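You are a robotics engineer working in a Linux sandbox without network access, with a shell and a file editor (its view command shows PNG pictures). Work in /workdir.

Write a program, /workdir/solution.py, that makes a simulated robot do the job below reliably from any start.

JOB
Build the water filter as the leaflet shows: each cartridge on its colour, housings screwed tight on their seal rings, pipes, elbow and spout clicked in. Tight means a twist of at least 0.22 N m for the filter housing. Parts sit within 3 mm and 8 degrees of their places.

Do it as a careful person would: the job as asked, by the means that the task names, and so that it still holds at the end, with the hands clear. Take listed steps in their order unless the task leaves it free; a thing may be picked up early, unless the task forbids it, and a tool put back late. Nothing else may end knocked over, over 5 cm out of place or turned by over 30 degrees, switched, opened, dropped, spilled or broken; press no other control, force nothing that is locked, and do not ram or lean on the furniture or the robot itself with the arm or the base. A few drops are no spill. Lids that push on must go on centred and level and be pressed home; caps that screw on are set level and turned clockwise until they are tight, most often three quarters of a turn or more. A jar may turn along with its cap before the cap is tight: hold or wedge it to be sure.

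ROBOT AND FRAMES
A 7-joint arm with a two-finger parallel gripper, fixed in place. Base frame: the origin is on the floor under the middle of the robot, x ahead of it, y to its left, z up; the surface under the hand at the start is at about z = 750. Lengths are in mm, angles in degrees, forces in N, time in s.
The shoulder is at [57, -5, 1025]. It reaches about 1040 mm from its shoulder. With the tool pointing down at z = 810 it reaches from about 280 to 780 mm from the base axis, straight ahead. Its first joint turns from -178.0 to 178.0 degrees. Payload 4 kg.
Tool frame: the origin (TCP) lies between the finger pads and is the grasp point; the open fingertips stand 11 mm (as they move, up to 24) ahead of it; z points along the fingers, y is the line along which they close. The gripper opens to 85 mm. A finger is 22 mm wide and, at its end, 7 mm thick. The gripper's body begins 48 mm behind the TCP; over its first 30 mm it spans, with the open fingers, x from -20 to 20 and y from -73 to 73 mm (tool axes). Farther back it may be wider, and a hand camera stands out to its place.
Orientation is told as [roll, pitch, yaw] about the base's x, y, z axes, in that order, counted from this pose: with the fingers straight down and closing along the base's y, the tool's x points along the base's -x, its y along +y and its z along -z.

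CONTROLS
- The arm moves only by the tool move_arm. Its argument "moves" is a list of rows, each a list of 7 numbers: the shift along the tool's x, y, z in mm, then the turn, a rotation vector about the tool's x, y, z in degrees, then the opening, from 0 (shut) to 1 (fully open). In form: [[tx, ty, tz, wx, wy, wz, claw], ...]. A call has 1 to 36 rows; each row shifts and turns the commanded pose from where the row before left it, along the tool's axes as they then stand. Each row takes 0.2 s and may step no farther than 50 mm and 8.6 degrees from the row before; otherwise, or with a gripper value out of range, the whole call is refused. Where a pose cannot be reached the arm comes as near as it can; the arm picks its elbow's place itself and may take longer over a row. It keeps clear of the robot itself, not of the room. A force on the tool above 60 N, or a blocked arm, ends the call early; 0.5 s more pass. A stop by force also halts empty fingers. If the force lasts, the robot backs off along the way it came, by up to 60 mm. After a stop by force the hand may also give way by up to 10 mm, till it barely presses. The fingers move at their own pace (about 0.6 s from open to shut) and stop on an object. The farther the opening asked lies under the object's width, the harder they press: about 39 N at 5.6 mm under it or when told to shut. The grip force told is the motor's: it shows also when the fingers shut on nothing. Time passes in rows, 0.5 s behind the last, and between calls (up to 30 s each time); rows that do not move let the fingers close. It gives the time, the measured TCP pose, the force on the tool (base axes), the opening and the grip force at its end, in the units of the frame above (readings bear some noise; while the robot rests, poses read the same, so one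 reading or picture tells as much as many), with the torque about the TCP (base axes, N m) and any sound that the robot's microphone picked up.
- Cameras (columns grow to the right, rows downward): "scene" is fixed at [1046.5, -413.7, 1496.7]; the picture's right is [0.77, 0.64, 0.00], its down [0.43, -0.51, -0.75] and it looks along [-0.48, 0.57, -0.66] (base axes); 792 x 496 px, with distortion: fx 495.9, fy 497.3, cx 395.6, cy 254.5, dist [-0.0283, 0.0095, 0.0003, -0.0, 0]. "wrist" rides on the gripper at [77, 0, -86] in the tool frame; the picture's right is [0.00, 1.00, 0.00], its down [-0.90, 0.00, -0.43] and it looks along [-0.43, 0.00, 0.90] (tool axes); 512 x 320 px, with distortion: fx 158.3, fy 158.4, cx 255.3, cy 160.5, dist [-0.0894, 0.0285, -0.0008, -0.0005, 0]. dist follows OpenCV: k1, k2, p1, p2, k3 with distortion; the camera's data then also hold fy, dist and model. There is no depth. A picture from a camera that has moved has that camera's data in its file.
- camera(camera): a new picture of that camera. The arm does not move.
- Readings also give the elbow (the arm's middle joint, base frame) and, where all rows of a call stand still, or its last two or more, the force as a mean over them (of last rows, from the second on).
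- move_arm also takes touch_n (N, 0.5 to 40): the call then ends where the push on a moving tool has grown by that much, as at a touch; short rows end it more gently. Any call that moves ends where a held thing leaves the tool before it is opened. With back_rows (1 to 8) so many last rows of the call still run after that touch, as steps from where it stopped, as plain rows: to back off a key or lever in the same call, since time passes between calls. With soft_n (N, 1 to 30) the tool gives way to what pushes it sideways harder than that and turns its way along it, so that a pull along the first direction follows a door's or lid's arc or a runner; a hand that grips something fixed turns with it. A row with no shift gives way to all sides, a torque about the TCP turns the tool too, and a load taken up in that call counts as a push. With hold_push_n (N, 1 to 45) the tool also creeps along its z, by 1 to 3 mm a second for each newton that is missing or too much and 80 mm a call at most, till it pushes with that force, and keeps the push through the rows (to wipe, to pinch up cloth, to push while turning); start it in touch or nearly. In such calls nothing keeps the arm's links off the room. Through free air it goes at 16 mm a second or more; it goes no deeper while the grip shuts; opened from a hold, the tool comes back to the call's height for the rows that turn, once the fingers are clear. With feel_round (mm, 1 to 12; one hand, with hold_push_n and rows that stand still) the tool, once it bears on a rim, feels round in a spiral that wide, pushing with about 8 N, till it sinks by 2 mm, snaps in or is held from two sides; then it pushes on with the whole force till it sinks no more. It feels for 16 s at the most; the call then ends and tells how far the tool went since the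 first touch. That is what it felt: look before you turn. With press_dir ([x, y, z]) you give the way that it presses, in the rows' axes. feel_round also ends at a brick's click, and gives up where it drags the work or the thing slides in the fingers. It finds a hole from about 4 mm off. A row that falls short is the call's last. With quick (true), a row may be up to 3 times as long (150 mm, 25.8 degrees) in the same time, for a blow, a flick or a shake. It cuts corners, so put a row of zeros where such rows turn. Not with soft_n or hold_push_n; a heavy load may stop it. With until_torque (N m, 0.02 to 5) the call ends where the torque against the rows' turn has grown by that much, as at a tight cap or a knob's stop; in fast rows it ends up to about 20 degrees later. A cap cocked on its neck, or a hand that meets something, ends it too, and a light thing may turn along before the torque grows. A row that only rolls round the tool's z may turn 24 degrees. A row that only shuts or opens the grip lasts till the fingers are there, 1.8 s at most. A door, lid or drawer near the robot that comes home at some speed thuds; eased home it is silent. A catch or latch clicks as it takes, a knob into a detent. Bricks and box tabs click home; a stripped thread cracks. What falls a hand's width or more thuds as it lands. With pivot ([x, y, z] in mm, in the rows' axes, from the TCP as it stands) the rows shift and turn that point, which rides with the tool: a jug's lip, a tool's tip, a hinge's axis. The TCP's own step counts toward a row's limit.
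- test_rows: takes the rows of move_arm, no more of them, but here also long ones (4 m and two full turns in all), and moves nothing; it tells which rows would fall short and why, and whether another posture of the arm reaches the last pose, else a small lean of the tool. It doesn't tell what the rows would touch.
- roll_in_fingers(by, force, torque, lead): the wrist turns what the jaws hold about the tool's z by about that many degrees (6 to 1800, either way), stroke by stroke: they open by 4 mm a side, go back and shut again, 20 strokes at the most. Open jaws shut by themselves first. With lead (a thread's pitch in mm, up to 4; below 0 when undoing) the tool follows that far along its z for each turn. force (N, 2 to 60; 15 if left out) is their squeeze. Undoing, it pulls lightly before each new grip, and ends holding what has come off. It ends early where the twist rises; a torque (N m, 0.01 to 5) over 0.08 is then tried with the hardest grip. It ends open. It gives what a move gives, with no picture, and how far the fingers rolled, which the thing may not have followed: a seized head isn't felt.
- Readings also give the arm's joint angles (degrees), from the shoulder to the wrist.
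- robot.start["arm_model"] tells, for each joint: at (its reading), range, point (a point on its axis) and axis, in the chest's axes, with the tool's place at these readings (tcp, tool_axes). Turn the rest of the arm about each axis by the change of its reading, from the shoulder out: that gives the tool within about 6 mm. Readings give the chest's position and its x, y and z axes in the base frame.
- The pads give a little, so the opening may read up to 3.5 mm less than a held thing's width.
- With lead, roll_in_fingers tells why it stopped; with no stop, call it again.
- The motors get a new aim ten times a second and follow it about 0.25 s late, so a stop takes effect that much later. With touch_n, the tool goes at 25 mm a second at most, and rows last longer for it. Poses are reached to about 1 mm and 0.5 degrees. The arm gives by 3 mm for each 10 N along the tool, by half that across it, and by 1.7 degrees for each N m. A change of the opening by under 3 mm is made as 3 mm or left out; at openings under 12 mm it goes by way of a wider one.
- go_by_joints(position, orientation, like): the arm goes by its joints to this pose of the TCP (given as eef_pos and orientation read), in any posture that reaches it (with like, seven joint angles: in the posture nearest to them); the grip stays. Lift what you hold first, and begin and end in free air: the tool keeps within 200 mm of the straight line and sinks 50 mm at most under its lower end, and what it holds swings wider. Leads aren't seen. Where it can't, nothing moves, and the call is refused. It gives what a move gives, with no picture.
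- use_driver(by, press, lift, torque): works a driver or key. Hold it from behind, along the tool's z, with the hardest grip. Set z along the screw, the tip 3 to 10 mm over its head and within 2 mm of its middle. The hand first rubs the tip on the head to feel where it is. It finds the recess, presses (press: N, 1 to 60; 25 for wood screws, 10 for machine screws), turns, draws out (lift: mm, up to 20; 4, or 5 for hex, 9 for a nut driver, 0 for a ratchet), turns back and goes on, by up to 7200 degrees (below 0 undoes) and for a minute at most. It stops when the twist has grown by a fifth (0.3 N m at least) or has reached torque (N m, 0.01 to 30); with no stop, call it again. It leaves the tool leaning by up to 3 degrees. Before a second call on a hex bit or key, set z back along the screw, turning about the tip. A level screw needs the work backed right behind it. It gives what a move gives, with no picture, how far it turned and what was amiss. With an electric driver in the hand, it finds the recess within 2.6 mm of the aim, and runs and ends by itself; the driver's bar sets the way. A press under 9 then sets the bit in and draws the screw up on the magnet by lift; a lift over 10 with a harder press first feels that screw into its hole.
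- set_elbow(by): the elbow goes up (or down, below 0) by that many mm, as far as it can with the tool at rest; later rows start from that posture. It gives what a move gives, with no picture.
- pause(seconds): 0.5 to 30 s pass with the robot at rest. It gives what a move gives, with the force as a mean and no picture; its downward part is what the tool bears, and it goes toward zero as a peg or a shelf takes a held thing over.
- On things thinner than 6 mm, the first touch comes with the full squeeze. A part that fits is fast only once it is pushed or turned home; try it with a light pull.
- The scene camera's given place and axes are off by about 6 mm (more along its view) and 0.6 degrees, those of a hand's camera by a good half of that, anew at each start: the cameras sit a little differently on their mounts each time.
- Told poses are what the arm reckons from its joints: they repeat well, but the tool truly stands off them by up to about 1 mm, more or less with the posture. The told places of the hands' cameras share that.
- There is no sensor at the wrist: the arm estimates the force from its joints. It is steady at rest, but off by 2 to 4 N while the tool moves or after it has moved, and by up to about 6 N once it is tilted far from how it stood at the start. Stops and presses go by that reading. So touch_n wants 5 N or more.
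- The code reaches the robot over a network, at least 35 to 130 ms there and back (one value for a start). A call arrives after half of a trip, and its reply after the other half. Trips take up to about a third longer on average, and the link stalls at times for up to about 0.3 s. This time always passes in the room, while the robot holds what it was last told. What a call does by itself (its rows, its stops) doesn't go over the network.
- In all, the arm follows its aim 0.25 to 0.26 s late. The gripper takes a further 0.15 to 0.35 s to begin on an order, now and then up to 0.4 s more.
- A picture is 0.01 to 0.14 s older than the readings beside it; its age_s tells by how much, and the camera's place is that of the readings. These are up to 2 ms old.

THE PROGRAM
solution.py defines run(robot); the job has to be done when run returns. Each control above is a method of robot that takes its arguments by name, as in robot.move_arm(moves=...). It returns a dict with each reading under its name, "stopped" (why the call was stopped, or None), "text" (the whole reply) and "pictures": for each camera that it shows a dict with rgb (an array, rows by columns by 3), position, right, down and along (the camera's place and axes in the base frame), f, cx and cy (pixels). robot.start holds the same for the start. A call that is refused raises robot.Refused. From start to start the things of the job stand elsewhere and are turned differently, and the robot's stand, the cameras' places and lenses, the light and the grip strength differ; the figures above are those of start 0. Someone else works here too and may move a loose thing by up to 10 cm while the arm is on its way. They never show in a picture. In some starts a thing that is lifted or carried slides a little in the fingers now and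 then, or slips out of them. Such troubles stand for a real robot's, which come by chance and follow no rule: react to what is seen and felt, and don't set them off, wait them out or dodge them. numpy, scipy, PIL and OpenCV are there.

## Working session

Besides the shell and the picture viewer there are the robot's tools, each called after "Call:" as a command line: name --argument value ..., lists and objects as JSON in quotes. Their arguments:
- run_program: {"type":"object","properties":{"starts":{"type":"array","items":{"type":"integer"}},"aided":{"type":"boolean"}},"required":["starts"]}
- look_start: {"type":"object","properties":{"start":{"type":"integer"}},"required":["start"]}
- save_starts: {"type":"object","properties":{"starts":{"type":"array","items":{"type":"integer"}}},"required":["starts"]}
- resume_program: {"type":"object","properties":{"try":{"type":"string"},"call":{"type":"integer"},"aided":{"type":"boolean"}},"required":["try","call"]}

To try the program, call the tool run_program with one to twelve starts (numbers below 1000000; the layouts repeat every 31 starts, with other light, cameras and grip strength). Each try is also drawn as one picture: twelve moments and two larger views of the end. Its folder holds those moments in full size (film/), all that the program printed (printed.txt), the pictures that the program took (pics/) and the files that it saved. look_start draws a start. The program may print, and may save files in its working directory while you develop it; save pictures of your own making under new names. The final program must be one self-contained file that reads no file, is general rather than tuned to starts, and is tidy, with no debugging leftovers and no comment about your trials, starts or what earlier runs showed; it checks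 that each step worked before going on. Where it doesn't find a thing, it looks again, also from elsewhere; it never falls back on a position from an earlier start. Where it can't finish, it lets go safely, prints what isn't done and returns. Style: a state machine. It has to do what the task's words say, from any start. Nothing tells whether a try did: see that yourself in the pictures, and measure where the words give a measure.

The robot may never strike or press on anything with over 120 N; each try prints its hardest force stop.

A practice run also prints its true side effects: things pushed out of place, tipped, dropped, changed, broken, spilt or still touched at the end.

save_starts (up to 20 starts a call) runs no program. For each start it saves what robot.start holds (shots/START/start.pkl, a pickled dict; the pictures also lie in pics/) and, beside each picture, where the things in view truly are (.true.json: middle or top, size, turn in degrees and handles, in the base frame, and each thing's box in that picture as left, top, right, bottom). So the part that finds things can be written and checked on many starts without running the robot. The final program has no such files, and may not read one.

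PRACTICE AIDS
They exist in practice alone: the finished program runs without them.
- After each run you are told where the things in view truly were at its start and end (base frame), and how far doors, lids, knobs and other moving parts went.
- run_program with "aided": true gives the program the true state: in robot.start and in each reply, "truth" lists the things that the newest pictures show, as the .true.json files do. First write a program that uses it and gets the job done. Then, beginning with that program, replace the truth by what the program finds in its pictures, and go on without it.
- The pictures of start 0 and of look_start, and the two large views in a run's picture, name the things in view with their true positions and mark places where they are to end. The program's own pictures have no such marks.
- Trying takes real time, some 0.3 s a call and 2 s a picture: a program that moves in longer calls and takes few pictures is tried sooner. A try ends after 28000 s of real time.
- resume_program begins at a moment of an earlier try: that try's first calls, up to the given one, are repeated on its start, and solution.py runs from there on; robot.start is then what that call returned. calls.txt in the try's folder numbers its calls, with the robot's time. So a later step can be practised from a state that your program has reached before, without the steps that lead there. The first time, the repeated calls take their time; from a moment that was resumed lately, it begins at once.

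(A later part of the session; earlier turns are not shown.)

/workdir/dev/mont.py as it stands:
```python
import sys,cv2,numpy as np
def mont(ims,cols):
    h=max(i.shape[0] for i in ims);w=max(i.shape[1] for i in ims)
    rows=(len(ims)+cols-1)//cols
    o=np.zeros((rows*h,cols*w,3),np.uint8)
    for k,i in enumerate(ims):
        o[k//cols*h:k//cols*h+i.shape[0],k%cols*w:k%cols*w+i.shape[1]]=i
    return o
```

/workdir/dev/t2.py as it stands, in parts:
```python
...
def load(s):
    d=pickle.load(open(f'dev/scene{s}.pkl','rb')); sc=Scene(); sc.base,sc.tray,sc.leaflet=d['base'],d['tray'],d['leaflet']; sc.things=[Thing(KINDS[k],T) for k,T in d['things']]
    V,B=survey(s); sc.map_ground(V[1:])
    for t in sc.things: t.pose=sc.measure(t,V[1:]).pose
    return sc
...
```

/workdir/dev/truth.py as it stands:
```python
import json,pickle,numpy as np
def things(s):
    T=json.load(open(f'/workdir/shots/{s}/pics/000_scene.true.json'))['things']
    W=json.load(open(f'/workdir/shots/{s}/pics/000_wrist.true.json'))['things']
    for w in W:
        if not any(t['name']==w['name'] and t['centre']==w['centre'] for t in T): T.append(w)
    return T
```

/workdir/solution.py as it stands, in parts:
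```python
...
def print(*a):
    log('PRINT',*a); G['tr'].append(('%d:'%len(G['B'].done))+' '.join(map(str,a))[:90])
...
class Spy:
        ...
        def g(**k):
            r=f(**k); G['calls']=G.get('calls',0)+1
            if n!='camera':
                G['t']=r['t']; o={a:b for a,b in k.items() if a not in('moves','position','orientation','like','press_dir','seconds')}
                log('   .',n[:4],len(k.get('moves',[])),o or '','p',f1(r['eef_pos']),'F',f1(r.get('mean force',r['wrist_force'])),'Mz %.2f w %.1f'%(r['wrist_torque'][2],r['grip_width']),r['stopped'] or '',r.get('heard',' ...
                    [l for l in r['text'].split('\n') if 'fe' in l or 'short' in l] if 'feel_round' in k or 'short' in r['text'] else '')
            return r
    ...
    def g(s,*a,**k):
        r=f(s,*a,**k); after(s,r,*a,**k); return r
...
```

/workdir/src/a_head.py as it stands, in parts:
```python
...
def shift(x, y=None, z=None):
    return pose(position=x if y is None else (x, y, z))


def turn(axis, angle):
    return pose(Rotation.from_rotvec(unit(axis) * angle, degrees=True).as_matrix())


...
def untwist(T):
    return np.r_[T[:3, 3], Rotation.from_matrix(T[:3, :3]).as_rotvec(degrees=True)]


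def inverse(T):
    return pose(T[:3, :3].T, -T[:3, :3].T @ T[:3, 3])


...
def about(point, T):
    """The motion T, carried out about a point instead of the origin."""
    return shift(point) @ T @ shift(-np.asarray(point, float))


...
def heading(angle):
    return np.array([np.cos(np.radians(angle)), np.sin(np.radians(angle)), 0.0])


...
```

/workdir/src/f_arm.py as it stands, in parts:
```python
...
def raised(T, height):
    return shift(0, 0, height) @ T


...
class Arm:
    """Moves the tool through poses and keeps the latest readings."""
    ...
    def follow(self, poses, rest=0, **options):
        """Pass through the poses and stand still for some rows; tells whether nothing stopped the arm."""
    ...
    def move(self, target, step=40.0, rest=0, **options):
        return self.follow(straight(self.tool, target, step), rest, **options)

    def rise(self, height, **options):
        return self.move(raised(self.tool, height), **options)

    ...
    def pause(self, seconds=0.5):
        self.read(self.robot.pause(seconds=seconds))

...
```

```bash
cd /workdir; sed -n 330,460p src/k_machine.py; cat dev/lv.py; cat dev/lib.py; ls runs dev
```

```text
        views = list(first) + [self.mover.look_at(self.seat_pose(step, DECK)[:3, 3], 225, aside=aside) for aside in (90, -90)[len(first):]]
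        fit = self.scene.refit_base(views)
        if fit.support > LIKELY:
            self.scene.move_base(fit.pose)
        return views

    def check(self):
        """See that the part is in its seat."""
        step, part = self.step, self.part
        views = self.look_at_seat(step, part, [self.eye.look()])
        heights = [step.seating.release] if step.kind is HOUSINGS else [DECK, DECK + 6, DECK + 12, NECK_TOP] if step.kind is RINGS \
            else [step.seating.home]
        fit, miss = self.seen_at_seat(step, part, views, heights)
        part.pose = fit.pose
        if fit.support < 0.3 or np.hypot(*miss[:2]) > 3:
            raise Trouble(f'the {step.kind.name} is not in its seat')
        if step.kind is HOUSINGS:
            return State.SCREW
        if step.kind is RINGS and miss[2] > 2.5:
            return State.PRESS_RING
        if step.seating is LOWERED_IN and miss[2] > 5:
            raise Trouble(f'the {step.kind.name} stands too high')
        return self.step_done()

    def step_done(self):
        self.part.pose, self.part.mounted = self.seat_pose(self.step, self.step.seating.home), True
        self.done.append(self.part)
        self.troubles = self.transfers = 0
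        self.planner.failed.clear()
        self.arm.sounds = ''
        return State.NEXT_STEP

    def press_ring(self):
        """The ring hangs on its neck: push it down with a finger on either side of the neck."""
        arm, mover, room = self.arm, self.mover, self.planner.room(self.part)
        self.transfers += 4
        if self.transfers > MOST_TRANSFERS:
            return State.GIVE_UP
        place = Place(self.seat_pose(self.step, DECK + 5))
        options = [(room.hold(RINGS, place, grasp), grasp) for grasp in pinches(0, 50.5, (0,), (0, 8, -8), play=0)]
        hold, grasp = min(options, key=lambda option: option[0].cost)
        if hold.twin is None:
            raise Trouble('the ring cannot be reached')
        tool = place.pose @ hold.twin @ grasp.pose
        arm.set_opening(grasp.width + 10)
        arm.set_opening(grasp.width)
        mover.travel(raised(tool, 30))
        mover.require(arm.settle(raised(tool, 18)))
        free = self.free_force()
        arm.move(raised(tool, -2), step=2, touch_n=12)
        arm.unload(free)
        mover.require(arm.rise(STAND_OFF, step=15))
        return State.CHECK

    def strokes(self):
        """Tool poses on the cap, in steps of a clockwise stroke, with the fingers just above the housing's shoulder."""
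        room, centre = self.planner.room(self.part), self.seat_pose(self.step, 158)[:3, 3]
        for lean in (0, 8, 15, 22, 30):
            grip = shift(0, 0, 11 * np.sin(np.radians(lean))) @ backed(pointing((0, 0, 0), 0, lean), fingertip(33.8))
            arcs = [[shift(centre) @ turn(Z, bearing(centre) + side * angle) @ grip for angle in np.arange(0, 106, 7.5)] for side in (1, -1)]
            left, right = (list(takewhile(lambda T: self.arm.kinematics.solve(raised(T, 12)) is not None and room.hand_gap(T, 44) > 0, arc))
                           for arc in arcs)
            if len(left) + len(right) > 16:
                return left[::-1] + right[1:]
        raise Trouble('the housing cannot be reached')

    def screw(self):
        """Turn the housing clockwise, stroke by stroke, until it takes the twist."""
        arm, mover = self.arm, self.mover
        arc = self.strokes()
        turning = [raised(T, -1 - PITCH * 7.5 * k / 360) for k, T in enumerate(arc)]
        arm.set_opening(44)
        mover.travel(raised(arc[0], 30))
        turned = 0.0
        while turned < 2000:
            mover.require(arm.settle(arc[0], touch_n=9))
            arm.set_opening(0)
            if abs(arm.width - 33.3) > 3:
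                arm.set_opening(44)
                raise Trouble('the fingers did not close on the cap')
            arm.follow(turning[1:], until_torque=TIGHT)
            stopped = arm.stopped
            reached = int(np.argmin([np.linalg.norm(untwist(inverse(T) @ arm.tool)[3:]) for T in arc]))
            turned += 7.5 * reached
            arm.set_opening(44)
            if stopped:
                break
            mover.require(arm.follow([raised(T, 2) for T in arc[reached::-1]]))
        mover.require(arm.rise(35, step=12))
        fit, miss = self.seen_at_seat(self.step, self.part, self.look_at_seat(self.step, self.part), [SCREWED_ON.home, 45, 50])
        self.part.pose = fit.pose
        if not stopped or miss[2] > 2.5:
            self.troubles += 2
            return State.GIVE_UP if self.troubles > MOST_TROUBLES else State.SCREW
        return self.step_done()

    # ------------------------------------------------------------------ ending

    def inspect(self):
        self.arm.set_opening(FULL_WIDTH)
        self.mover.travel(self.mover.viewpoint(self.scene.base[:3, 3], 340))
        print('The water filter is built.')
        return State.END

    def recover(self):
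        """Put down what the hand holds, get clear of the parts and look at everything anew."""
        arm, mover = self.arm, self.mover
        if mover.holds():
            mover.require(arm.rise(25, step=8))
            self.transfer = self.transfer._replace(place=self.origin)
            mover.travel(raised(self.goal_tool(), self.origin.rise))
            self.set_down()
        else:
            mover.carried = mover.load = None
            arm.move(backed(arm.tool, 25), 10)
        return State.SURVEY if self.steps else State.FIND_KIT

    def give_up(self):
        names = [step.kind.name for step in self.steps[len(self.done):]] if self.steps else ['everything']
        print('Not done: ' + ', '.join(names))
        self.recover()
        self.mover.travel(self.mover.room().overhead(self.arm.tool, self.arm.width))
        return State.END


def run(robot):
    Builder(robot).run()
exec(open('/workdir/dev/lib.py').read())
def lv(run,n):
    d=pickle.load(open(f'/workdir/runs/{run}/v/{n}.pkl','rb')); v=mkview(d,d['white']); v.n=n; return v
def lscene(run,name):
    d=pickle.load(open(f'/workdir/runs/{run}/v/{name}.pkl','rb')); sc=Scene(); sc.base,sc.tray,sc.leaflet,sc.ground=d['base'],d['tray'],d['leaflet'],d['ground']
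    sc.things=[Thing(KINDS[k],T,m) for k,T,m in d['things']]; kin=Kinematics.__new__(Kinematics); kin.__dict__=d['kin']; return sc,kin,(sc.things[d['part']] if d['part'] is not None else None),d
if __name__=='__main__' and len(sys.argv)>2 and sys.argv[1].isdigit():
    # lv.py cols run:n[:half[:x,y,z]] ...   crop round the step's part with its believed pose
    ims=[]
    for a in sys.argv[2:]:
        r,n,*k=a.split(':'); v=lv(r,n); d=v.d
        if k and k[0]=='f': im=cv2.convertScaleAbs(v.rgb[:,:,::-1],alpha=1.3)
        else:
            if 'load' in d: sh,T=KINDS[d['load'][0]].shape,v.tool@d['load'][1]
            else: kk,T=d['things'][d['part'] or 0]; sh=KINDS[kk].shape
            c=apply(T,sh.middle) if len(k)<2 else np.array(k[1].split(','),float)
            im=overlay(v,[(sh,T)] if len(k)<2 else [],c,float(k[0]) if k else sh.reach*1.6,n=330,gain=1.2)
        cv2.putText(im,a[4:],(5,15),0,0.45,(0,0,255),1); ims.append(im)
    cv2.imwrite('/workdir/dev/z.png',mont(ims,int(sys.argv[1])))
import glob,sys,pickle,json,time
sys.path.insert(0,'/workdir/dev')
for f in sorted(glob.glob('/workdir/src/[a-z]_*.py')): exec(compile(open(f).read(),f,'exec'))
from mont import mont
from truth import things
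np.set_printoptions(precision=2,suppress=True,linewidth=200)
def overlay(view,items,target,half,n=400,edges=(),gain=1.4):
    """undistorted crop aimed at target with model contours (items: list of (shape,T))"""
    P=view.pose; z=unit(target-P[:3,3]); x=unit(P[:3,0]-z*(z@P[:3,0])); y=np.cross(z,x)
    g=np.linspace(-half,half,n); G=target+g[None,:,None]*x+g[:,None,None]*y
    uv=view.project(G).astype(np.float32)
    im=cv2.convertScaleAbs(cv2.remap(np.ascontiguousarray(view.rgb[:,:,::-1]),uv,None,cv2.INTER_CUBIC),alpha=gain*150/np.exp(view.white[2]))
    D=np.linalg.norm(target-P[:3,3])
    def dot(r,c):
        q=np.c_[r@x,r@y]/(r@z)[:,None]*D; q=(q+half)/(2*half)*(n-1)
        for u in q:
            if abs(u).max()<5000: cv2.circle(im,(int(u[0]*16),int(u[1]*16)),16,c,-1,cv2.LINE_AA,4)
    for sh,T in items:
        pts=visible_contours(view,sh,T)[0]
        if len(pts): dot(apply(T,pts)-P[:3,3],(0,255,255))
    for e in edges:
        if len(e.pixels): dot(view.rays(e.pixels),(0,0,255))
    return im
def tpose(t,z=None):
    c=np.array(t['centre'],float)
    if z is not None: c[2]=z
    return shift(c)@turn(Z,t['yaw'])
def hand_mask_rough(v):
    v.free[186:]=0; v.free[186:255,205:305]=1
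def mkview(d,white=None):
    v=View(dict(right=d['told'][:3,0],down=d['told'][:3,1],along=d['told'][:3,2],position=d['told'][:3,3],f=d['focus'][0],fy=d['focus'][1],cx=d['centre'][0],cy=d['centre'][1],dist=d['lens'],rgb=d['rgb']),white)
    v.pose=d['pose']; v.tool=d['tool']; v.width=d['width']; v.name=d.get('name'); v.d=d; mask_hand(v,v.tool,v.width); return v
class FakeEye(Eye):
    def __init__(s): s.correction=np.eye(4)
    def place(s,v): v.pose=v.told@s.correction
def recal(V,cal,B0):
    e=FakeEye(); B=e.calibrate(cal,B0)
    for v in V: e.place(v)
    return B,e.correction
dev:
cal18.pkl
cal29.pkl
cam.py
e1.py
e2.py
e3.py
geo.pkl
geo2.py
geo3.py
geo4.py
geo_base.py
geo_parts.py
geolib.py
hooks.py
lib.py
lv.py
m0.png
m12.png
m18.png
m24.png
m30.png
m6.png
mk.sh
mont.py
scene1.pkl
scene14.pkl
scene16.pkl
scene20.pkl
scene22.pkl
scene24.pkl
scene26.pkl
scene3.pkl
scene5.pkl
scene6.pkl
short.py
show.py
survey.py
t.py
t1.py
t2.py
t3.py
truth.py
tsearch.py
v1.py
x2.py
x_head.py
z.png

runs:
003_start5
004_start0
005_start18
005_start29
006_start1
006_start14
006_start16
006_start20
006_start22
006_start24
006_start26
006_start3
006_start5
006_start6
007_start29
008_start29
008_start60
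008_start91
009_start29
009_start60
010_start0
010_start26
010_start29
010_start6
```

View /workdir/start0/pics/000_scene.png

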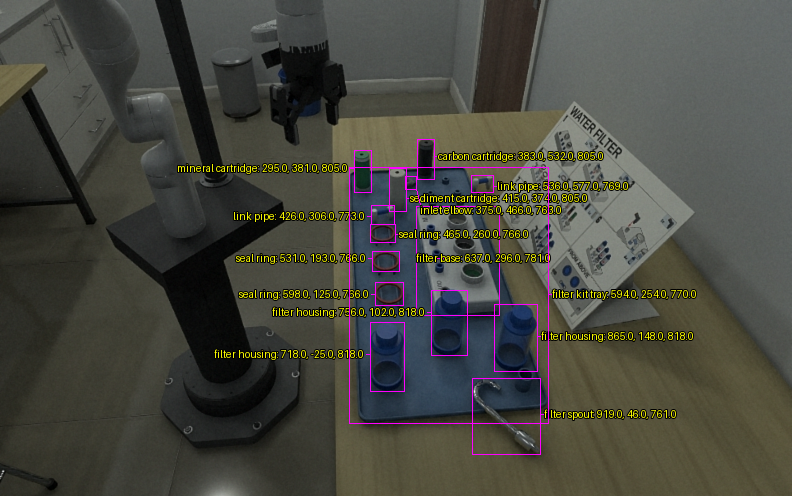

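```bash
cd /workdir; awk '/SEAT/{c++} c==1' runs/010_start0/log.txt | sed -n 1,40p | cut -c1-220; echo ------; awk '/ SEAT/{c++} c==1' runs/010_start29/log.txt | sed -n 1,36p | cut -c1-220
```

```text
74|117 SEAT 0 pipe real 116
75|118    . paus 0  p [577.6 298.6 857.6] F [0.1 -1.0 1.8] Mz -0.05 w 56.1   
76|118   view 21
76|118  inhand 0.71/114 loose 0.72  [-0.6 0.4 -0.2 0.2 0.7 -0.2]
76|118  base 0.89/223 [0.39, -0.66, 0.04, 0.02, 0.06, -0.03]
77|119    . move 2 {'touch_n': 9} p [578.1 298.4 848.7] F [-1.5 -1.0 1.2] Mz 0.09 w 56.1   
78|120    . move 2 {'touch_n': 9} p [578.2 298.3 848.9] F [-1.4 -0.8 1.8] Mz 0.03 w 56.1   
79|121    . move 2 {'touch_n': 9} p [578.3 298.2 849.9] F [-0.5 -0.4 2.0] Mz 0.02 w 56.1   
80|122    . move 2 {'touch_n': 9} p [577.8 299.0 848.7] F [0.3 0.3 1.3] Mz 0.04 w 56.1   
81|123    . paus 0  p [577.8 299.0 848.8] F [0.3 0.3 1.3] Mz 0.04 w 56.1   
82|123   view 22
82|123  inhand 0.73/114 loose 0.77  [-0.6 0.5 -0.2 0.1 0.9 -0.3]
82|123  base 0.84/213 [0.03, 0.01, 0.04, -0.03, 0.05, 0.01]
83|124    . move 2 {'touch_n': 9} p [578.1 298.0 845.2] F [0.6 0.3 1.7] Mz 0.13 w 56.1   
84|126    . move 2 {'touch_n': 9} p [578.8 298.6 845.0] F [0.4 0.0 1.7] Mz 0.08 w 56.1   
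85|126    . move 2 {'touch_n': 9} p [577.7 298.1 845.0] F [0.4 0.9 1.1] Mz 0.03 w 56.1   
86|127    . move 2 {'touch_n': 9} p [578.7 298.5 845.5] F [0.3 0.8 1.2] Mz 0.05 w 56.1   
87|128    . paus 0  p [578.7 298.5 845.3] F [0.3 0.8 1.1] Mz 0.07 w 56.1   
88|130    . move 10 {'touch_n': 6} p [578.3 297.9 840.4] F [-0.6 -0.1 2.5] Mz 0.00 w 56.1 stopped in row 7: the force on the tool changed by as much as was asked; the commanded pose now lies on the row's line, as far alo
89|148    . move 3 {'hold_push_n': 7, 'feel_round': 4} p [578.4 298.9 834.8] F [-0.5 -1.4 7.6] Mz -0.64 w 56.1   []
90|149    . paus 0  p [578.4 298.9 834.8] F [-4.1 -4.7 8.7] Mz -0.62 w 56.1   
91|149    . move 1  p [578.6 298.9 835.0] F [-3.2 -4.3 4.2] Mz -0.73 w 56.1   
92|150    . paus 0  p [578.6 298.9 835.0] F [-3.2 -4.3 4.3] Mz -0.72 w 56.1   
93|151    . move 1  p [578.6 298.9 835.0] F [-3.2 -4.3 4.3] Mz -0.71 w 56.1   
94|152    . paus 0  p [578.7 298.9 835.0] F [-3.1 -4.3 4.3] Mz -0.73 w 56.1   
95|153    . move 1  p [578.7 298.9 835.0] F [-2.7 -4.3 2.8] Mz -0.70 w 56.1   
96|154    . paus 0  p [578.7 298.9 835.0] F [-2.6 -4.3 2.8] Mz -0.71 w 56.1   
97|155    . move 3 {'touch_n': 6} p [578.7 298.9 835.0] F [-4.0 -5.1 7.1] Mz -0.77 w 56.1   
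98|156    . move 3  p [578.8 299.1 835.0] F [-5.3 -5.9 11.6] Mz -0.63 w 56.1   
99|157    . move 3  p [579.2 299.6 834.8] F [-6.3 -6.6 15.6] Mz -0.51 w 56.1   
100|158    . move 3  p [579.6 300.0 834.2] F [-6.8 -6.9 19.4] Mz -0.38 w 56.1   
101|160    . move 3  p [579.8 300.2 834.0] F [-7.8 -7.6 22.5] Mz -0.30 w 56.1   
102|161    . move 3  p [579.8 300.4 833.6] F [-7.4 -7.8 26.6] Mz -0.16 w 56.1   
103|162    . move 3  p [580.4 300.9 831.0] F [-6.2 -7.1 27.1] Mz 0.08 w 56.1   
104|163    . move 3  p [580.7 301.4 830.2] F [-5.9 -7.1 29.1] Mz 0.06 w 56.1   
105|164    . move 3  p [581.7 301.9 825.6] F [-3.6 -7.1 26.5] Mz 0.15 w 56.1   
106|165    . move 3  p [581.8 302.0 825.3] F [-5.2 -8.3 31.4] Mz 0.18 w 56.1   
107|166    . move 3  p [581.8 302.0 825.3] F [-4.9 -8.0 34.4] Mz 0.18 w 56.1   
108|168    . paus 0  p [581.9 302.0 825.2] F [-4.8 -8.0 34.2] Mz 0.16 w 56.1   
109|169    . move 4  p [581.9 302.0 825.3] F [-0.4 -5.3 16.4] Mz 0.13 w 56.1   
------
94|151 SEAT 0 pipe real 133
95|152    . paus 0  p [471.4 264.4 856.8] F [-1.8 1.4 0.3] Mz -0.03 w 56.0   
96|152   view 27
96|152  inhand 0.71/114 loose 0.75  [0.5 0.4 0.8 0.0 1.0 0.4]
96|152  base 0.92/222 [0.67, -0.49, 0.23, -0.01, 0.07, -0.02]
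97|153    . move 2 {'touch_n': 9} p [472.2 264.3 849.1] F [-2.3 1.4 0.0] Mz 0.08 w 56.0   
98|154    . move 2 {'touch_n': 9} p [472.2 264.3 849.3] F [-2.4 1.4 0.1] Mz 0.09 w 56.0   
99|155    . move 2 {'touch_n': 9} p [471.4 265.2 849.2] F [-1.0 2.1 0.6] Mz 0.03 w 56.0   
100|156    . move 2 {'touch_n': 9} p [472.4 263.6 849.8] F [-1.3 1.9 -0.8] Mz 0.06 w 56.0   
101|157    . paus 0  p [472.5 263.5 849.7] F [-1.2 1.9 -0.8] Mz 0.06 w 56.0   
102|157   view 28
102|157  inhand 0.79/114   [0.5 0.4 0.7 -0.0 1.1 0.3]
102|157  base 0.88/225 [-0.4, 0.28, 0.03, -0.02, -0.04, 0.02]
103|158    . move 2 {'touch_n': 9} p [471.5 265.2 845.5] F [-1.9 1.9 -0.1] Mz 0.06 w 56.0   
104|159    . move 2 {'touch_n': 9} p [471.8 265.4 845.6] F [-1.0 0.8 -1.0] Mz 0.05 w 56.0   
105|160    . move 2 {'touch_n': 9} p [472.9 264.9 845.6] F [-0.8 1.6 -0.8] Mz 0.08 w 56.0   
106|161    . move 2 {'touch_n': 9} p [471.2 265.0 845.6] F [-0.9 2.3 -0.2] Mz 0.18 w 56.0   
107|162    . paus 0  p [471.2 265.0 845.4] F [-0.8 2.2 -0.2] Mz 0.18 w 56.0   
108|164    . move 10 {'touch_n': 6} p [472.7 265.0 840.7] F [-2.0 1.8 1.4] Mz 0.22 w 56.0 stopped in row 7: the force on the tool changed by as much as was asked; the commanded pose now lies on the row's line, as far alo
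109|181    . move 3 {'hold_push_n': 7, 'feel_round': 4} p [472.7 264.7 834.9] F [-0.7 1.6 6.9] Mz -0.27 w 56.0   []
110|182    . paus 0  p [472.8 264.7 834.9] F [-3.0 -1.6 8.5] Mz -0.24 w 56.0   
111|183    . move 1  p [472.7 264.6 835.0] F [-2.7 -2.3 1.8] Mz -0.34 w 56.0   
112|184    . paus 0  p [472.7 264.6 835.0] F [-3.0 -2.4 2.5] Mz -0.32 w 56.0   
113|186    . move 3 {'touch_n': 6} p [472.7 264.7 835.1] F [-2.3 -0.9 0.0] Mz -0.20 w 56.0 stopped in row 3: the force on the tool changed by as much as was asked; the commanded pose now lies on the row's line, as far al
114|187    . move 3  p [472.9 265.0 835.1] F [-4.0 -2.3 5.7] Mz -0.39 w 56.0   
115|188    . move 3  p [473.0 265.2 835.1] F [-5.5 -3.3 11.2] Mz -0.31 w 56.0   
116|189    . move 3  p [473.5 265.5 834.1] F [-4.9 -2.7 14.3] Mz -0.20 w 56.0   
117|190    . move 3  p [473.6 265.4 830.3] F [-3.1 -2.8 13.2] Mz -0.06 w 56.0  snap 
118|192    . move 3  p [473.6 265.4 830.3] F [-4.7 -4.0 18.8] Mz -0.07 w 56.0   
119|193    . paus 0  p [473.7 265.5 830.2] F [-4.6 -3.9 18.8] Mz -0.04 w 56.0   
120|194    . move 2  p [473.7 265.5 830.3] F [-1.4 -1.9 6.0] Mz -0.05 w 56.0   
121|195    . paus 0  p [473.7 265.5 830.3] F [-1.4 -1.8 6.0] Mz -0.03 w 56.0   
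122|195    . move 1  p [473.7 265.6 830.3] F [-0.5 -1.1 2.2] Mz -0.07 w 56.0   
123|196    . paus 0  p [473.7 265.6 830.3] F [-0.5 -1.1 2.4] Mz -0.05 w 56.0   
124|198    . move 1  p [473.6 265.7 830.4] F [-1.3 1.9 -0.3] Mz 0.08 w 66.4   
125|199    . move 4  p [473.8 267.6 874.9] F [-1.9 2.5 -2.0] Mz 0.06 w 66.4   
```

```bash
cd /workdir
sed -n 85,92p runs/010_start0/calls.txt | cut -c1-300
cat > dev/xmini.py <<'EOF'

# ---- experiment helpers
import pickle,os,time
np.set_printoptions(precision=2,suppress=True,linewidth=220)
LOG=open('log.txt','w')
def log(*a): print(*a,file=LOG,flush=True)
class Mini(Arm):
    def __init__(s,robot,opening=0):
        s.robot=robot; s.sounds=''; s.opening=opening; s.read(robot.start)
    def read(s,r):
        Arm.read(s,r); s.r=r
    def st(s,ref): return 'd',untwist(inverse(shift(ref[:3,3]))@s.tool@inverse(ref)@shift(ref[:3,3])),'F',s.force,'M',s.torque,'w',s.width,s.r.get('heard',''),(s.stopped or '')[:20]
EOF
cat > dev/x4.py <<'EOF'
def run(robot):
    a=Mini(robot); ref=a.tool.copy(); rng=np.random.default_rng(1); out=[]
    log(ref); a.pause(); log(*a.st(ref))
    for k in range(70):
        o=rng.uniform(-1,1,3)*[1.6,1.6,2.5]
        T=about(ref[:3,3],shift(o[0],o[1],0)@turn(Z,o[2]))@ref
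        a.move(raised(T,-3),rest=2); h=a.st(ref)
        a.move(raised(a.tool,-6),step=2,rest=2); g=a.st(ref)
        log(k,'H',h[1],'| G',g[1],'dF',g[3]-h[3],'dM',g[5]-h[5])
        out.append((h,g))
        a.move(raised(a.tool,ref[2,3]-a.tool[2,3]+2),step=5)
    pickle.dump(out,open('out.pkl','wb'))
EOF
cat src/a_head.py src/b_shape.py src/e_hand.py src/f_arm.py dev/xmini.py dev/x4.py > solution.py
```

```text
85 126.4 s move_arm
86 127.4 s move_arm
87 128.4 s pause
88 130.4 s move_arm
89 147.5 s move_arm
90 148.6 s pause
91 149.3 s move_arm
92 150.4 s pause
```

Call:
resume_program --try "010_start0" --call 87

```text
start 0: the program ran to its end; ended at 392 s after 211 calls; force stops 0; side effects: filter link2 is still touched; picture: runs/011_start0/film.png
truly, at the start (base frame, mm): filter base middle [637.0, 296.0, 781.0], turned -46.0 degrees; seal ring middle [465.0, 260.0, 766.0], turned -46.0 degrees; sediment cartridge middle [415.0, 374.0, 805.0], turned 34.0 degrees; seal ring middle [531.0, 193.0, 766.0], turned -46.0 degrees; carbon cartridge middle [383.0, 532.0, 805.0], turned -155.0 degrees; seal ring middle [598.0, 125.0, 766.0], turned -46.0 degrees; mineral cartridge middle [295.0, 381.0, 805.0], turned 29.0 degrees; filter housing middle [865.0, 148.0, 818.0], turned 127.0 degrees; filter housing middle [756.0, 102.0, 818.0], turned 76.0 degrees; filter housing middle [718.0, -25.0, 818.0], turned -10.0 degrees; link pipe middle [536.0, 577.0, 769.0], turned -122.0 degrees; link pipe middle [426.0, 306.0, 773.0], turned -122.0 degrees; inlet elbow middle [375.0, 466.0, 763.0], turned 71.0 degrees; filter spout middle [919.0, 46.0, 761.0], turned -122.0 degrees; filter kit tray middle [594.0, 254.0, 770.0], turned -46.0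 degrees
truly, at the end (base frame, mm): filter base middle [638.0, 297.0, 781.0], turned -46.0 degrees; seal ring middle [465.0, 261.0, 766.0], turned -46.0 degrees; sediment cartridge middle [415.0, 374.0, 805.0], turned 34.0 degrees; seal ring middle [532.0, 193.0, 766.0], turned -46.0 degrees; carbon cartridge middle [383.0, 532.0, 805.0], turned -155.0 degrees; seal ring middle [598.0, 125.0, 766.0], turned -46.0 degrees; mineral cartridge middle [295.0, 381.0, 805.0], turned 29.0 degrees; filter housing middle [866.0, 148.0, 818.0], turned 127.0 degrees; filter housing middle [756.0, 102.0, 818.0], turned 76.0 degrees; filter housing middle [718.0, -25.0, 818.0], turned -10.0 degrees; link pipe middle [536.0, 577.0, 769.0], turned -122.0 degrees; link pipe middle [578.0, 299.0, 828.0], turned -47.0 degrees; inlet elbow middle [376.0, 466.0, 763.0], turned 71.0 degrees; filter spout middle [919.0, 46.0, 761.0], turned -122.0 degrees; filter kit tray middle [594.0, 254.0, 770.0], turned -46.0 degrees; filter leaflet middle [821.0, 488.0, 883.0], turned -39.0 degrees
```

```bash
cd /workdir; sed -n 1,6p runs/011_start0/log.txt; python3 - <<'EOF'
import pickle,numpy as np
o=pickle.load(open('runs/011_start0/out.pkl','rb'))
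import matplotlib
EOF
python3 - <<'EOF'
import pickle,numpy as np
np.set_printoptions(precision=1,suppress=True,linewidth=220,floatmode='fixed')
o=pickle.load(open('/workdir/runs/011_start0/out.pkl','rb'))
for h,g in sorted(o,key=lambda e:e[1][1][2]):
    print('H',h[1][[0,1,2,5]],'G',g[1][[0,1,2,5]],'dF',g[3]-h[3],'dM*10',10*(g[5]-h[5]))
EOF
```

```text
[[  0.72   0.7   -0.01 578.7 ]
 [  0.7   -0.72  -0.01 298.5 ]
 [ -0.01  -0.    -1.   845.3 ]
 [  0.     0.     0.     1.  ]]
d [ 0.  0. -0.  0.  0.  0.] F [0.33 0.81 1.16] M [-0.14  0.05  0.06] w 56.1  
0 H [-0.2  1.6 -2.4  0.   0.  -1.5] | G [ 0.    1.3  -2.6   0.29  0.13 -1.4 ] dF [-2.52 -1.81  8.77] dM [0.11 0.19 0.06]
H [-1.0 -1.0 -2.6  0.4] G [-0.7 -0.4 -7.7  0.4] dF [1.7 1.2 1.1] dM*10 [0.2 0.2 0.0]
H [ 0.8 -0.9 -3.7 -0.6] G [-0.0 -0.2 -7.5 -0.4] dF [-4.2 -1.1  5.9] dM*10 [ 0.6 -2.7  1.2]
H [-0.7 -0.8 -2.8  0.4] G [-0.2 -0.3 -7.3  0.3] dF [0.1 1.6 3.5] dM*10 [-0.5 -0.1 -1.1]
H [-1.4 -0.2 -4.5 -0.1] G [-1.1 -0.7 -6.7 -0.1] dF [-1.1 -2.2  5.3] dM*10 [-0.4  0.9  1.4]
H [-0.8  0.3 -3.0 -0.6] G [-1.0 -0.1 -6.7 -0.3] dF [-1.9 -1.6  5.5] dM*10 [-0.9 -0.6  1.0]
H [-0.8 -0.3 -3.1 -2.1] G [-0.3  0.2 -6.7 -2.0] dF [-0.1 -1.8  4.0] dM*10 [ 1.7 -0.3  2.9]
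H [ 0.2  0.1 -2.9  0.9] G [ 0.2 -0.2 -6.7  0.8] dF [-1.0 -0.5  4.0] dM*10 [-1.3  1.3 -0.3]
H [-0.4 -0.6 -3.4 -0.3] G [-0.2 -0.3 -6.7  0.1] dF [-1.5 -0.1  4.9] dM*10 [-1.0 -2.1  1.4]
H [ 1.5  0.1 -3.2  0.7] G [ 0.4  0.0 -6.6  0.5] dF [-2.3  0.2  6.4] dM*10 [-2.2  2.2  0.4]
H [ 1.2  1.1 -2.5  0.8] G [ 1.1  0.7 -6.6  0.8] dF [-2.8 -1.7  4.4] dM*10 [ 0.0 -0.2 -0.5]
H [ 0.2  0.2 -2.3  0.2] G [ 0.4  0.3 -6.6  0.1] dF [-2.4 -0.5  3.5] dM*10 [-0.2 -1.4  0.1]
H [-0.8 -0.7 -4.1  2.1] G [-0.4 -0.7 -6.5  1.8] dF [ 0.3 -0.7  5.3] dM*10 [-3.6  5.0 -0.7]
H [ 1.2 -0.6 -3.1  2.0] G [ 1.0 -0.4 -6.4  1.9] dF [-1.4 -1.0  4.4] dM*10 [-1.5  0.4 -0.2]
H [-0.1  1.1 -2.6  0.4] G [ 0.3  1.1 -6.4  0.4] dF [-1.4 -1.0  5.9] dM*10 [-0.8 -0.1  1.0]
H [-0.5  0.9 -3.1 -1.1] G [-0.3  0.8 -6.4 -1.0] dF [-1.4 -1.7  4.0] dM*10 [1.0 0.9 0.5]
H [ 0.5 -0.9 -2.9 -1.6] G [ 1.6  0.6 -6.2 -1.2] dF [1.4 1.0 2.6] dM*10 [ 2.0 -4.9  2.0]
H [ 1.5 -0.1 -3.6 -1.1] G [ 2.3  0.5 -6.2 -0.8] dF [0.1 0.0 3.9] dM*10 [0.7 0.0 1.5]
H [ 0.9 -0.3 -3.7  2.4] G [ 0.8 -0.4 -6.1  2.1] dF [-2.5 -0.6  5.4] dM*10 [-0.7  0.0 -2.2]
H [ 0.9  0.5 -3.1  0.4] G [ 1.2  0.8 -6.1  0.4] dF [-1.8 -1.1  3.2] dM*10 [-1.4  0.0 -0.5]
H [ 0.5 -0.3 -3.6 -0.4] G [ 0.1 -0.7 -6.1 -0.2] dF [-2.0 -2.3  5.6] dM*10 [1.5 0.4 0.8]
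H [ 1.5 -1.0 -2.7  1.2] G [ 1.7 -0.3 -6.0  1.2] dF [-0.4  0.7  4.5] dM*10 [ 1.4 -1.6  0.7]
H [-0.3 -0.1 -3.2 -1.2] G [ 0.7  0.6 -6.0 -0.9] dF [ 1.6 -0.6  6.3] dM*10 [0.6 2.8 1.4]
H [ 0.8  0.9 -3.5 -1.3] G [ 0.8  1.0 -5.9 -1.3] dF [-1.2 -1.1  5.4] dM*10 [0.7 0.9 1.5]
H [-0.8  1.2 -3.4 -2.6] G [-0.7  1.0 -5.9 -2.5] dF [-1.1 -0.8  4.6] dM*10 [-0.2  1.4  1.6]
H [ 0.3 -0.2 -2.3 -0.6] G [ 0.3  0.0 -5.8 -0.4] dF [-1.5  1.6  5.6] dM*10 [-2.2  1.0  1.0]
H [ 1.0  0.1 -3.2  1.9] G [ 2.0  0.8 -5.8  1.5] dF [-0.5  0.1  6.2] dM*10 [-0.5 -2.3 -3.1]
H [-0.8  1.6 -3.3  1.1] G [-0.7  1.4 -5.8  1.1] dF [-1.3 -0.7  5.0] dM*10 [-1.4  0.6  0.5]
H [ 0.4  0.8 -2.6 -1.3] G [ 0.6  0.7 -5.8 -1.3] dF [-0.9 -1.2  4.9] dM*10 [0.0 2.1 1.5]
H [ 0.0  0.1 -3.4 -1.0] G [ 0.8  0.7 -5.7 -0.6] dF [-1.5 -0.8  6.5] dM*10 [-0.3 -0.7  2.7]
H [ 0.7  0.0 -2.5 -2.0] G [ 1.3  0.0 -5.7 -1.9] dF [-0.9 -1.0  5.4] dM*10 [-0.6  1.2  0.8]
H [-0.1 -1.3 -2.7  0.6] G [ 0.1 -0.3 -5.5  0.5] dF [-0.8  1.2  4.8] dM*10 [-1.5 -1.8  1.5]
H [-0.4 -1.4 -3.3 -1.1] G [ 0.0 -0.6 -5.5 -0.7] dF [-0.5  1.5  6.2] dM*10 [-0.9 -0.2  2.3]
H [ 1.7 -1.6 -3.7 -1.3] G [ 2.1 -1.6 -5.5 -1.3] dF [-1.2 -1.8  6.4] dM*10 [1.7 2.4 0.5]
H [-0.3 -0.8 -2.6  1.0] G [-0.6 -1.0 -5.4  0.8] dF [-0.2 -1.5  5.7] dM*10 [ 0.9  3.4 -2.1]
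H [ 0.3  1.4 -3.2  1.1] G [ 0.0  0.9 -5.3  0.9] dF [-1.9  0.0  6.3] dM*10 [-3.3  1.1 -2.0]
H [-0.6 -0.1 -2.6 -0.1] G [-1.0  0.3 -5.3  0.1] dF [-2.0 -1.7  6.5] dM*10 [0.2 0.9 1.4]
H [-0.3  0.4 -3.3 -0.5] G [ 0.2  0.3 -5.3 -0.3] dF [-2.4 -1.2  6.3] dM*10 [ 0.1 -0.4  1.6]
H [-0.1  0.7 -2.7 -1.5] G [-0.8  0.0 -5.2 -1.0] dF [-2.3 -2.1  7.2] dM*10 [ 0.5 -0.5  3.3]
H [ 1.3 -1.0 -3.7  0.0] G [ 0.7 -0.6 -5.1 -0.0] dF [-2.0 -0.3  5.1] dM*10 [-1.3  2.0  1.1]
H [ 0.1  0.9 -3.3 -0.4] G [ 0.4  0.9 -5.1 -0.3] dF [-0.7 -1.2  7.9] dM*10 [0.2 3.0 1.0]
H [ 1.4 -1.2 -3.5 -0.6] G [ 0.9 -1.1 -5.0 -0.2] dF [-2.1 -0.9  6.0] dM*10 [-1.3  1.0  1.7]
H [-1.3 -0.2 -2.8 -0.9] G [-0.7  0.1 -4.9 -0.5] dF [-0.8 -0.3  6.9] dM*10 [-1.5  0.1  2.7]
H [ 1.2 -1.5 -3.2 -1.5] G [ 1.1 -1.0 -4.9 -0.9] dF [-2.9 -0.6  7.3] dM*10 [-0.1  0.1  1.0]
H [-1.0 -0.9 -2.4 -0.6] G [-0.5 -0.8 -4.8 -0.2] dF [-0.5 -0.8  7.2] dM*10 [ 0.8 -0.9  2.3]
H [ 0.7  0.8 -3.8 -0.6] G [ 0.9  0.3 -4.7 -0.5] dF [-2.5 -1.6  7.3] dM*10 [0.9 2.5 0.7]
H [ 0.3 -0.5 -3.3 -2.0] G [ 0.0 -0.5 -4.7 -2.1] dF [-0.9  0.0  6.1] dM*10 [-2.4  0.7 -0.5]
H [-1.9  1.6 -2.7  0.8] G [-0.7  0.4 -4.6  0.6] dF [-0.8 -1.6  6.8] dM*10 [-1.7  0.2 -0.1]
H [-1.0  0.5 -3.0  2.1] G [-0.1  1.1 -4.6  1.7] dF [1.1 0.9 6.0] dM*10 [-1.7  0.7 -3.0]
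H [ 0.3  0.0 -2.3  0.3] G [-0.0 -0.1 -4.5  0.1] dF [-1.9 -1.0  7.1] dM*10 [-1.1  0.3  0.0]
H [-0.1  0.0 -2.8  1.3] G [ 0.1  0.0 -4.5  1.0] dF [-3.2  0.2  7.7] dM*10 [-3.1 -0.1 -0.4]
H [-0.5  1.0 -2.5  1.1] G [-0.9  0.8 -4.5  1.2] dF [-1.1 -1.8  7.4] dM*10 [ 0.6  0.8 -2.2]
H [ 1.2 -1.4 -3.7  1.4] G [ 1.3 -0.4 -4.5  1.5] dF [-0.1 -0.3  6.4] dM*10 [ 1.2  0.8 -2.8]
H [ 0.9  0.4 -2.4  1.6] G [ 1.1  0.6 -4.5  1.6] dF [-2.3 -1.2  7.4] dM*10 [-0.8  0.2 -0.2]
H [-0.2 -1.0 -3.6  0.8] G [-0.4 -1.2 -4.4  0.6] dF [-3.0 -1.9  7.4] dM*10 [ 0.7 -1.9 -2.2]
H [-0.6  0.6 -2.0 -1.1] G [-0.5  0.5 -4.4 -0.8] dF [-2.0 -1.3  6.3] dM*10 [0.0 0.0 2.2]
H [-1.1  1.1 -2.4  0.3] G [-0.5  0.6 -4.3  0.1] dF [-1.9 -1.5  7.5] dM*10 [-1.4  0.7 -1.3]
H [-0.8 -1.3 -2.4  1.8] G [ 0.0 -0.6 -4.3  1.3] dF [-0.7 -0.2  4.7] dM*10 [ 2.4 -1.9 -1.5]
H [ 1.5  0.8 -2.4  1.4] G [ 1.4  1.1 -4.2  1.3] dF [-3.0 -1.2  6.2] dM*10 [-0.3 -1.9 -0.2]
H [-1.2 -0.8 -2.5  1.8] G [-0.8 -0.8 -4.0  1.2] dF [-2.2 -1.9  7.5] dM*10 [-0.4  2.1 -1.7]
H [-1.0 -1.4 -3.0  1.4] G [-0.6 -1.3 -3.9  0.8] dF [ 0.7 -0.1  6.2] dM*10 [-3.7  3.7 -2.0]
H [ 0.3 -1.3 -2.9  1.8] G [ 0.5 -1.4 -3.8  1.7] dF [-2.5 -1.3  7.9] dM*10 [-1.0 -0.7 -0.5]
H [-1.6  0.4 -2.7 -1.5] G [-1.3  0.5 -3.6 -1.7] dF [-2.9 -2.4  9.2] dM*10 [-0.9 -0.2 -0.8]
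H [ 1.2  1.1 -3.5 -0.0] G [ 1.2  1.0 -3.6  0.1] dF [-2.2 -1.5  7.2] dM*10 [-0.2  1.2  0.1]
H [ 0.5  0.4 -3.4  0.3] G [ 0.4  0.6 -3.5  0.2] dF [-3.2 -1.8  9.0] dM*10 [-1.5 -0.2 -0.6]
H [ 0.4  1.1 -2.0 -0.9] G [ 0.9  0.9 -3.5 -0.8] dF [-2.4 -2.2  7.8] dM*10 [0.7 1.6 0.8]
H [-0.5  0.4 -3.2  2.2] G [-0.6  0.5 -3.4  2.1] dF [-3.1 -1.5  8.6] dM*10 [-1.3 -0.1 -0.5]
H [ 1.6 -1.3 -2.7  1.3] G [ 1.6 -0.8 -3.4  1.2] dF [-2.8 -1.4  7.9] dM*10 [-1.8 -0.4 -0.7]
H [ 0.6 -1.0 -2.9  2.2] G [ 0.2 -0.7 -3.3  2.2] dF [-2.8 -1.6  8.6] dM*10 [-1.3 -0.1 -0.6]
H [-0.2  1.6 -2.4 -1.5] G [ 0.0  1.3 -2.6 -1.4] dF [-2.5 -1.8  8.8] dM*10 [1.1 1.9 0.6]
H [ 1.4  0.8 -2.4  1.9] G [ 1.4  0.9 -2.5  1.8] dF [-2.8 -1.4  8.5] dM*10 [-1.6 -0.3 -0.6]Traceback (most recent call last):
  File "<stdin>", line 3, in <module>
ModuleNotFoundError: No module named 'matplotlib'
```

```bash
cd /workdir; cat > dev/x4.py <<'EOF'
def run(robot):
    a=Mini(robot); ref=a.tool.copy(); rng=np.random.default_rng(2); out=[]
    a.pause()
    for k in range(36):
        o=rng.uniform(-1,1,3)*[2.5,2.5,3]*(0.3 if k<6 else 1)
        T=about(ref[:3,3],shift(o[0],o[1],0)@turn(Z,o[2]))@ref
        a.move(raised(T,0),rest=2); h=a.st(ref); tr=[]
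        for j in range(7):
            a.rise(-3,rest=2); g=a.st(ref); tr.append((g[1][2],(g[3]-h[3])[2]))
            if tr[-1][1]>9 or g[1][2]<-10: break
        s='H %s G %s dF %s Mz %.2f'%(np.round(h[1][[0,1,5]],1),np.round(g[1][[0,1,5]],1),np.round((g[3]-h[3])[:2],1),(g[5]-h[5])[2])+' '+' '.join('%.1f/%.0f'%t for t in tr)
        if g[1][2]>-9.5:
            for j in range(2):
                C=a.tool.copy(); r=1.2
                a.follow([about(C[:3,3],shift(r*heading(an))@turn(Z,1.5*np.sin(np.radians(2*an))))@C for an in range(0,721,60)]+[raised(C,-2)],rest=2); g=a.st(ref)
                s+=' W %.1f/%.0f'%(g[1][2],(g[3]-h[3])[2])
                if g[1][2]<-9.5: break
        log(k,s,a.sounds)
        if a.sounds: break
        a.move(raised(a.tool,ref[2,3]-a.tool[2,3]+8),step=5)
EOF
cat src/a_head.py src/b_shape.py src/e_hand.py src/f_arm.py dev/xmini.py dev/x4.py > solution.py
```

```text
(no output)
```

Call:
resume_program --try "010_start0" --call 87

```text
start 0: the program ran to its end; ended at 605 s after 289 calls; force stops 0; side effects: filter link2 is still touched; picture: runs/012_start0/film.png
truly, at the start (base frame, mm): filter base middle [637.0, 296.0, 781.0], turned -46.0 degrees; seal ring middle [465.0, 260.0, 766.0], turned -46.0 degrees; sediment cartridge middle [415.0, 374.0, 805.0], turned 34.0 degrees; seal ring middle [531.0, 193.0, 766.0], turned -46.0 degrees; carbon cartridge middle [383.0, 532.0, 805.0], turned -155.0 degrees; seal ring middle [598.0, 125.0, 766.0], turned -46.0 degrees; mineral cartridge middle [295.0, 381.0, 805.0], turned 29.0 degrees; filter housing middle [865.0, 148.0, 818.0], turned 127.0 degrees; filter housing middle [756.0, 102.0, 818.0], turned 76.0 degrees; filter housing middle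 [718.0, -25.0, 818.0], turned -10.0 degrees; link pipe middle [536.0, 577.0, 769.0], turned -122.0 degrees; link pipe middle [426.0, 306.0, 773.0], turned -122.0 degrees; inlet elbow middle [375.0, 466.0, 763.0], turned 71.0 degrees; filter spout middle [919.0, 46.0, 761.0], turned -122.0 degrees; filter kit tray middle [594.0, 254.0, 770.0], turned -46.0 degrees
truly, at the end (base frame, mm): filter base middle [639.0, 297.0, 781.0], turned -46.0 degrees; seal ring middle [466.0, 261.0, 766.0], turned -46.0 degrees; sediment cartridge middle [416.0, 374.0, 805.0], turned 34.0 degrees; seal ring middle [532.0, 193.0, 766.0], turned -46.0 degrees; carbon cartridge middle [384.0, 533.0, 805.0], turned -155.0 degrees; seal ring middle [599.0, 125.0, 766.0], turned -46.0 degrees; mineral cartridge middle [296.0, 381.0, 805.0], turned 29.0 degrees; filter housing middle [866.0, 148.0, 818.0], turned 127.0 degrees; filter housing middle [757.0, 102.0, 818.0], turned 76.0 degrees; filter housing middle [719.0, -25.0, 818.0], turned -10.0 degrees; link pipe middle [537.0, 577.0, 769.0], turned -121.0 degrees; link pipe middle [580.0, 295.0, 826.0], turned -47.0 degrees; inlet elbow middle [376.0, 466.0, 763.0], turned 71.0 degrees; filter spout middle [920.0, 46.0, 761.0], turned -122.0 degrees; filter kit tray middle [595.0, 255.0, 770.0], turned -46.0 degrees; filter leaflet middle [821.0, 488.0, 883.0], turned -39.0 degrees
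```

```bash
cd /workdir; cat runs/012_start0/log.txt
```

```text
0 H [0.  0.  0.5] G [ 0.  -0.3  0.2] dF [-1.8 -1. ] Mz -0.18 -3.2/-0 -3.7/3 -4.8/7 -4.9/11 W -8.7/8 W -9.3/9 
1 H [-0.4 -0.2  0.5] G [-0.4 -0.5  0.2] dF [-2.9 -2.5] Mz -0.02 -3.6/1 -4.2/5 -5.9/6 -8.3/8 -9.5/11 
2 H [-0.1 -0.7 -0.5] G [-0.5 -0.6 -0.1] dF [-4.4 -3.9] Mz 0.18 -3.7/-1 -4.1/3 -4.8/7 -8.5/6 -9.7/8 -10.4/12 
3 H [ 0.3 -0.2 -0.5] G [-0.2 -0.3 -0.1] dF [-3.7 -2.3] Mz 0.36 -2.9/0 -3.8/3 -4.8/6 -8.3/6 -8.8/9 -9.9/12 
4 H [-0.6  0.5  0. ] G [0.1 0.4 0. ] dF [-3.1 -3.2] Mz 0.07 -3.2/0 -4.9/2 -6.1/4 -8.6/5 -9.3/8 -10.1/12 
5 H [-0.3  0.3  0.5] G [0.4 0.2 0.1] dF [-2.8 -1.2] Mz -0.02 -2.5/-0 -4.2/3 -5.6/6 -8.5/6 -9.1/9 -9.8/12 
6 H [-1.5 -1.1 -0.8] G [ 0.  -0.2 -0.3] dF [-0.9  1.2] Mz 0.46 -2.7/1 -3.9/4 -4.7/7 -6.7/9 -8.8/10 W -9.8/10 
7 H [-0.3  2.3  1.4] G [-0.2  2.6  1.3] dF [-3.9 -1.2] Mz 0.03 -2.5/2 -2.5/7 -2.6/12 W -2.8/15 W -2.8/17 
8 H [-1.4  2.1 -0.2] G [-0.1  0.4 -0.4] dF [-1.3 -2.5] Mz 0.07 -3.0/1 -4.6/4 -5.1/7 -8.9/7 -9.4/11 W -10.4/12 
9 H [ 0.7 -2.  -2.3] G [ 0.5 -1.1 -2.1] dF [-3.5 -0.8] Mz 0.07 -3.3/1 -3.7/4 -3.9/8 -4.0/13 W -9.1/8 W -9.7/10 
10 H [-2.4  2.1  1.1] G [-2.   2.2  1.2] dF [-2.6 -0.7] Mz 0.12 -2.8/1 -2.9/5 -2.9/9 W -3.2/12 W -3.0/14 
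11 H [ 1.8  1.3 -0.4] G [ 1.6  1.4 -0.6] dF [-4.9 -1.3] Mz 0.02 -3.1/0 -3.5/4 -3.6/8 -3.8/12 W -8.7/9 W -9.2/10 
12 H [0.5 0.3 1.7] G [0.9 0.6 1.6] dF [-2.1  0.3] Mz 0.00 -2.9/0 -3.7/4 -4.0/7 -4.2/12 W -4.7/14 W -5.2/15 
13 H [-0.3  1.8  0.6] G [0.5 1.8 0.2] dF [-0.6 -1. ] Mz -0.24 -3.2/0 -4.7/2 -4.7/5 -4.8/10 W -9.4/6 W -10.0/8 
14 H [2.2 0.3 0.8] G [1.6 0.3 0.5] dF [-2.4 -2. ] Mz -0.12 -3.1/1 -4.5/3 -4.6/6 -4.8/11 W -9.7/7 
15 H [-0.9  0.5 -1.4] G [ 0.2  1.3 -1. ] dF [-0.6 -0.2] Mz 0.18 -3.0/2 -4.3/4 -4.6/8 -4.6/12 W -5.9/12 W -10.3/9 
16 H [-1.9 -2.6  1.1] G [-1.8 -2.6  1.1] dF [-3.7 -1.8] Mz 0.11 -2.8/0 -3.5/4 -3.5/8 -3.5/12 W -3.5/15 W -3.6/17 
17 H [-1.7  1.4  1.9] G [-1.2  1.3  2. ] dF [-2.  -1.9] Mz 0.25 -3.7/1 -3.8/5 -3.9/10 W -5.4/11 W -5.9/11 
18 H [-1.1  2.1  0.7] G [-0.7  2.5  0.7] dF [-3.1 -1.2] Mz 0.01 -3.5/-0 -3.8/4 -3.9/8 -3.9/12 W -3.9/14 W -3.9/15 
19 H [ 1.3 -0.3 -1.9] G [ 1.8  0.2 -1.5] dF [-1.9 -0.7] Mz 0.18 -3.5/0 -5.6/3 -5.7/8 -5.9/12 W -10.3/10 
20 H [-1.2 -0.6  0.6] G [-1.  -1.1  0.6] dF [-3.2 -1.4] Mz 0.18 -3.5/0 -4.2/3 -4.3/8 -4.4/12 W -8.1/10 W -10.6/8 
21 H [-2.9 -2.2  2.3] G [-2.3 -1.7  2.2] dF [-0.4 -0.2] Mz -0.01 -2.4/-0 -4.3/2 -4.4/6 -4.4/11 W -4.5/14 W -4.5/17 
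22 H [-1.4  0.2  0.1] G [ 0.3  0.3 -0.4] dF [0.9 1.2] Mz 0.20 -2.5/-0 -5.3/0 -5.8/3 -6.8/5 -10.0/4 -11.1/8 
23 H [ 0.5 -0.1  2.6] G [ 0.7 -0.1  2.3] dF [-2.  -4.4] Mz -0.26 -4.2/0 -5.7/2 -5.7/7 -5.8/11 W -8.7/10 W -10.4/11 
24 H [1.3 0.2 0.9] G [1.7 0.5 1.1] dF [-1.6 -0.9] Mz 0.17 -3.4/-0 -6.2/0 -6.6/4 -6.6/7 -7.5/12 W -10.9/8 
25 H [-0.2  2.1 -1.6] G [ 0.2  2.9 -1.7] dF [-3.4 -2.1] Mz 0.01 -2.6/-0 -5.1/3 -5.2/8 -5.2/12 W -6.3/11 W -6.8/13 
26 H [ 1.3  0.8 -2.6] G [ 1.6  1.3 -2.1] dF [ 2.2 -0.6] Mz 0.40 -3.3/1 -6.0/2 -6.5/6 -6.6/10 W -7.8/9 W -8.0/14 
27 H [-0.3  1.9  2.1] G [-0.2  2.   2.1] dF [-4.1 -0.2] Mz 0.02 -2.3/0 -5.3/1 -6.2/3 -6.2/8 -6.3/12 W -8.1/12 W -8.5/12 
28 H [-3.2 -1.  -2.8] G [-3.4 -0.9 -2.8] dF [-3.1 -1.7] Mz 0.13 -3.3/1 -6.1/1 -6.2/6 -6.3/10 W -6.4/11 W -6.4/13 
29 H [ 1.8 -2.3 -2.7] G [ 2.3 -1.7 -2.8] dF [-2.2 -1.1] Mz 0.04 -2.8/-0 -6.0/-0 -6.1/3 -6.2/7 -6.2/11 W -6.5/15 W -6.7/17 
30 H [ 2.5 -0.9 -1.2] G [ 3.   0.8 -0.8] dF [-1.1 -0. ] Mz 0.34 -2.5/-0 -5.7/0 -6.7/3 -8.0/7 -8.1/9 W -11.8/8 
31 H [-2.6 -0.8 -1.1] G [-2.5 -0.2 -0.6] dF [-2.  -1.7] Mz 0.10 -2.9/-0 -6.5/-1 -6.7/1 -6.8/6 -6.8/10 W -6.7/12 W -10.7/9 
32 H [-0.4 -2.4 -1.9] G [ 0.5 -2.  -1.9] dF [-4.5 -1.2] Mz 0.07 -2.9/1 -6.2/1 -6.6/5 -6.6/9 -6.6/13 W -7.3/15 W -7.4/19 
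33 H [-1.8  0.1 -1.2] G [-1.8  0.2 -1.2] dF [-5.   0.3] Mz -0.05 -3.5/1 -6.2/2 -6.4/6 -6.5/11 W -6.7/10 W -9.8/8 
34 H [ 0.4 -1.5  2.1] G [ 1.4 -1.2  2.2] dF [-1.9 -1.6] Mz 0.19 -3.9/-0 -7.0/-0 -7.1/4 -6.9/8 -6.9/12 W -8.7/12 W -9.4/13 
35 H [ 2.2 -2.6 -1.5] G [ 3.  -2.1 -1.6] dF [-2.2 -1.3] Mz -0.01 -2.8/0 -6.1/0 -6.8/4 -6.9/8 -6.9/12 W -7.0/16 W -7.0/18 
```

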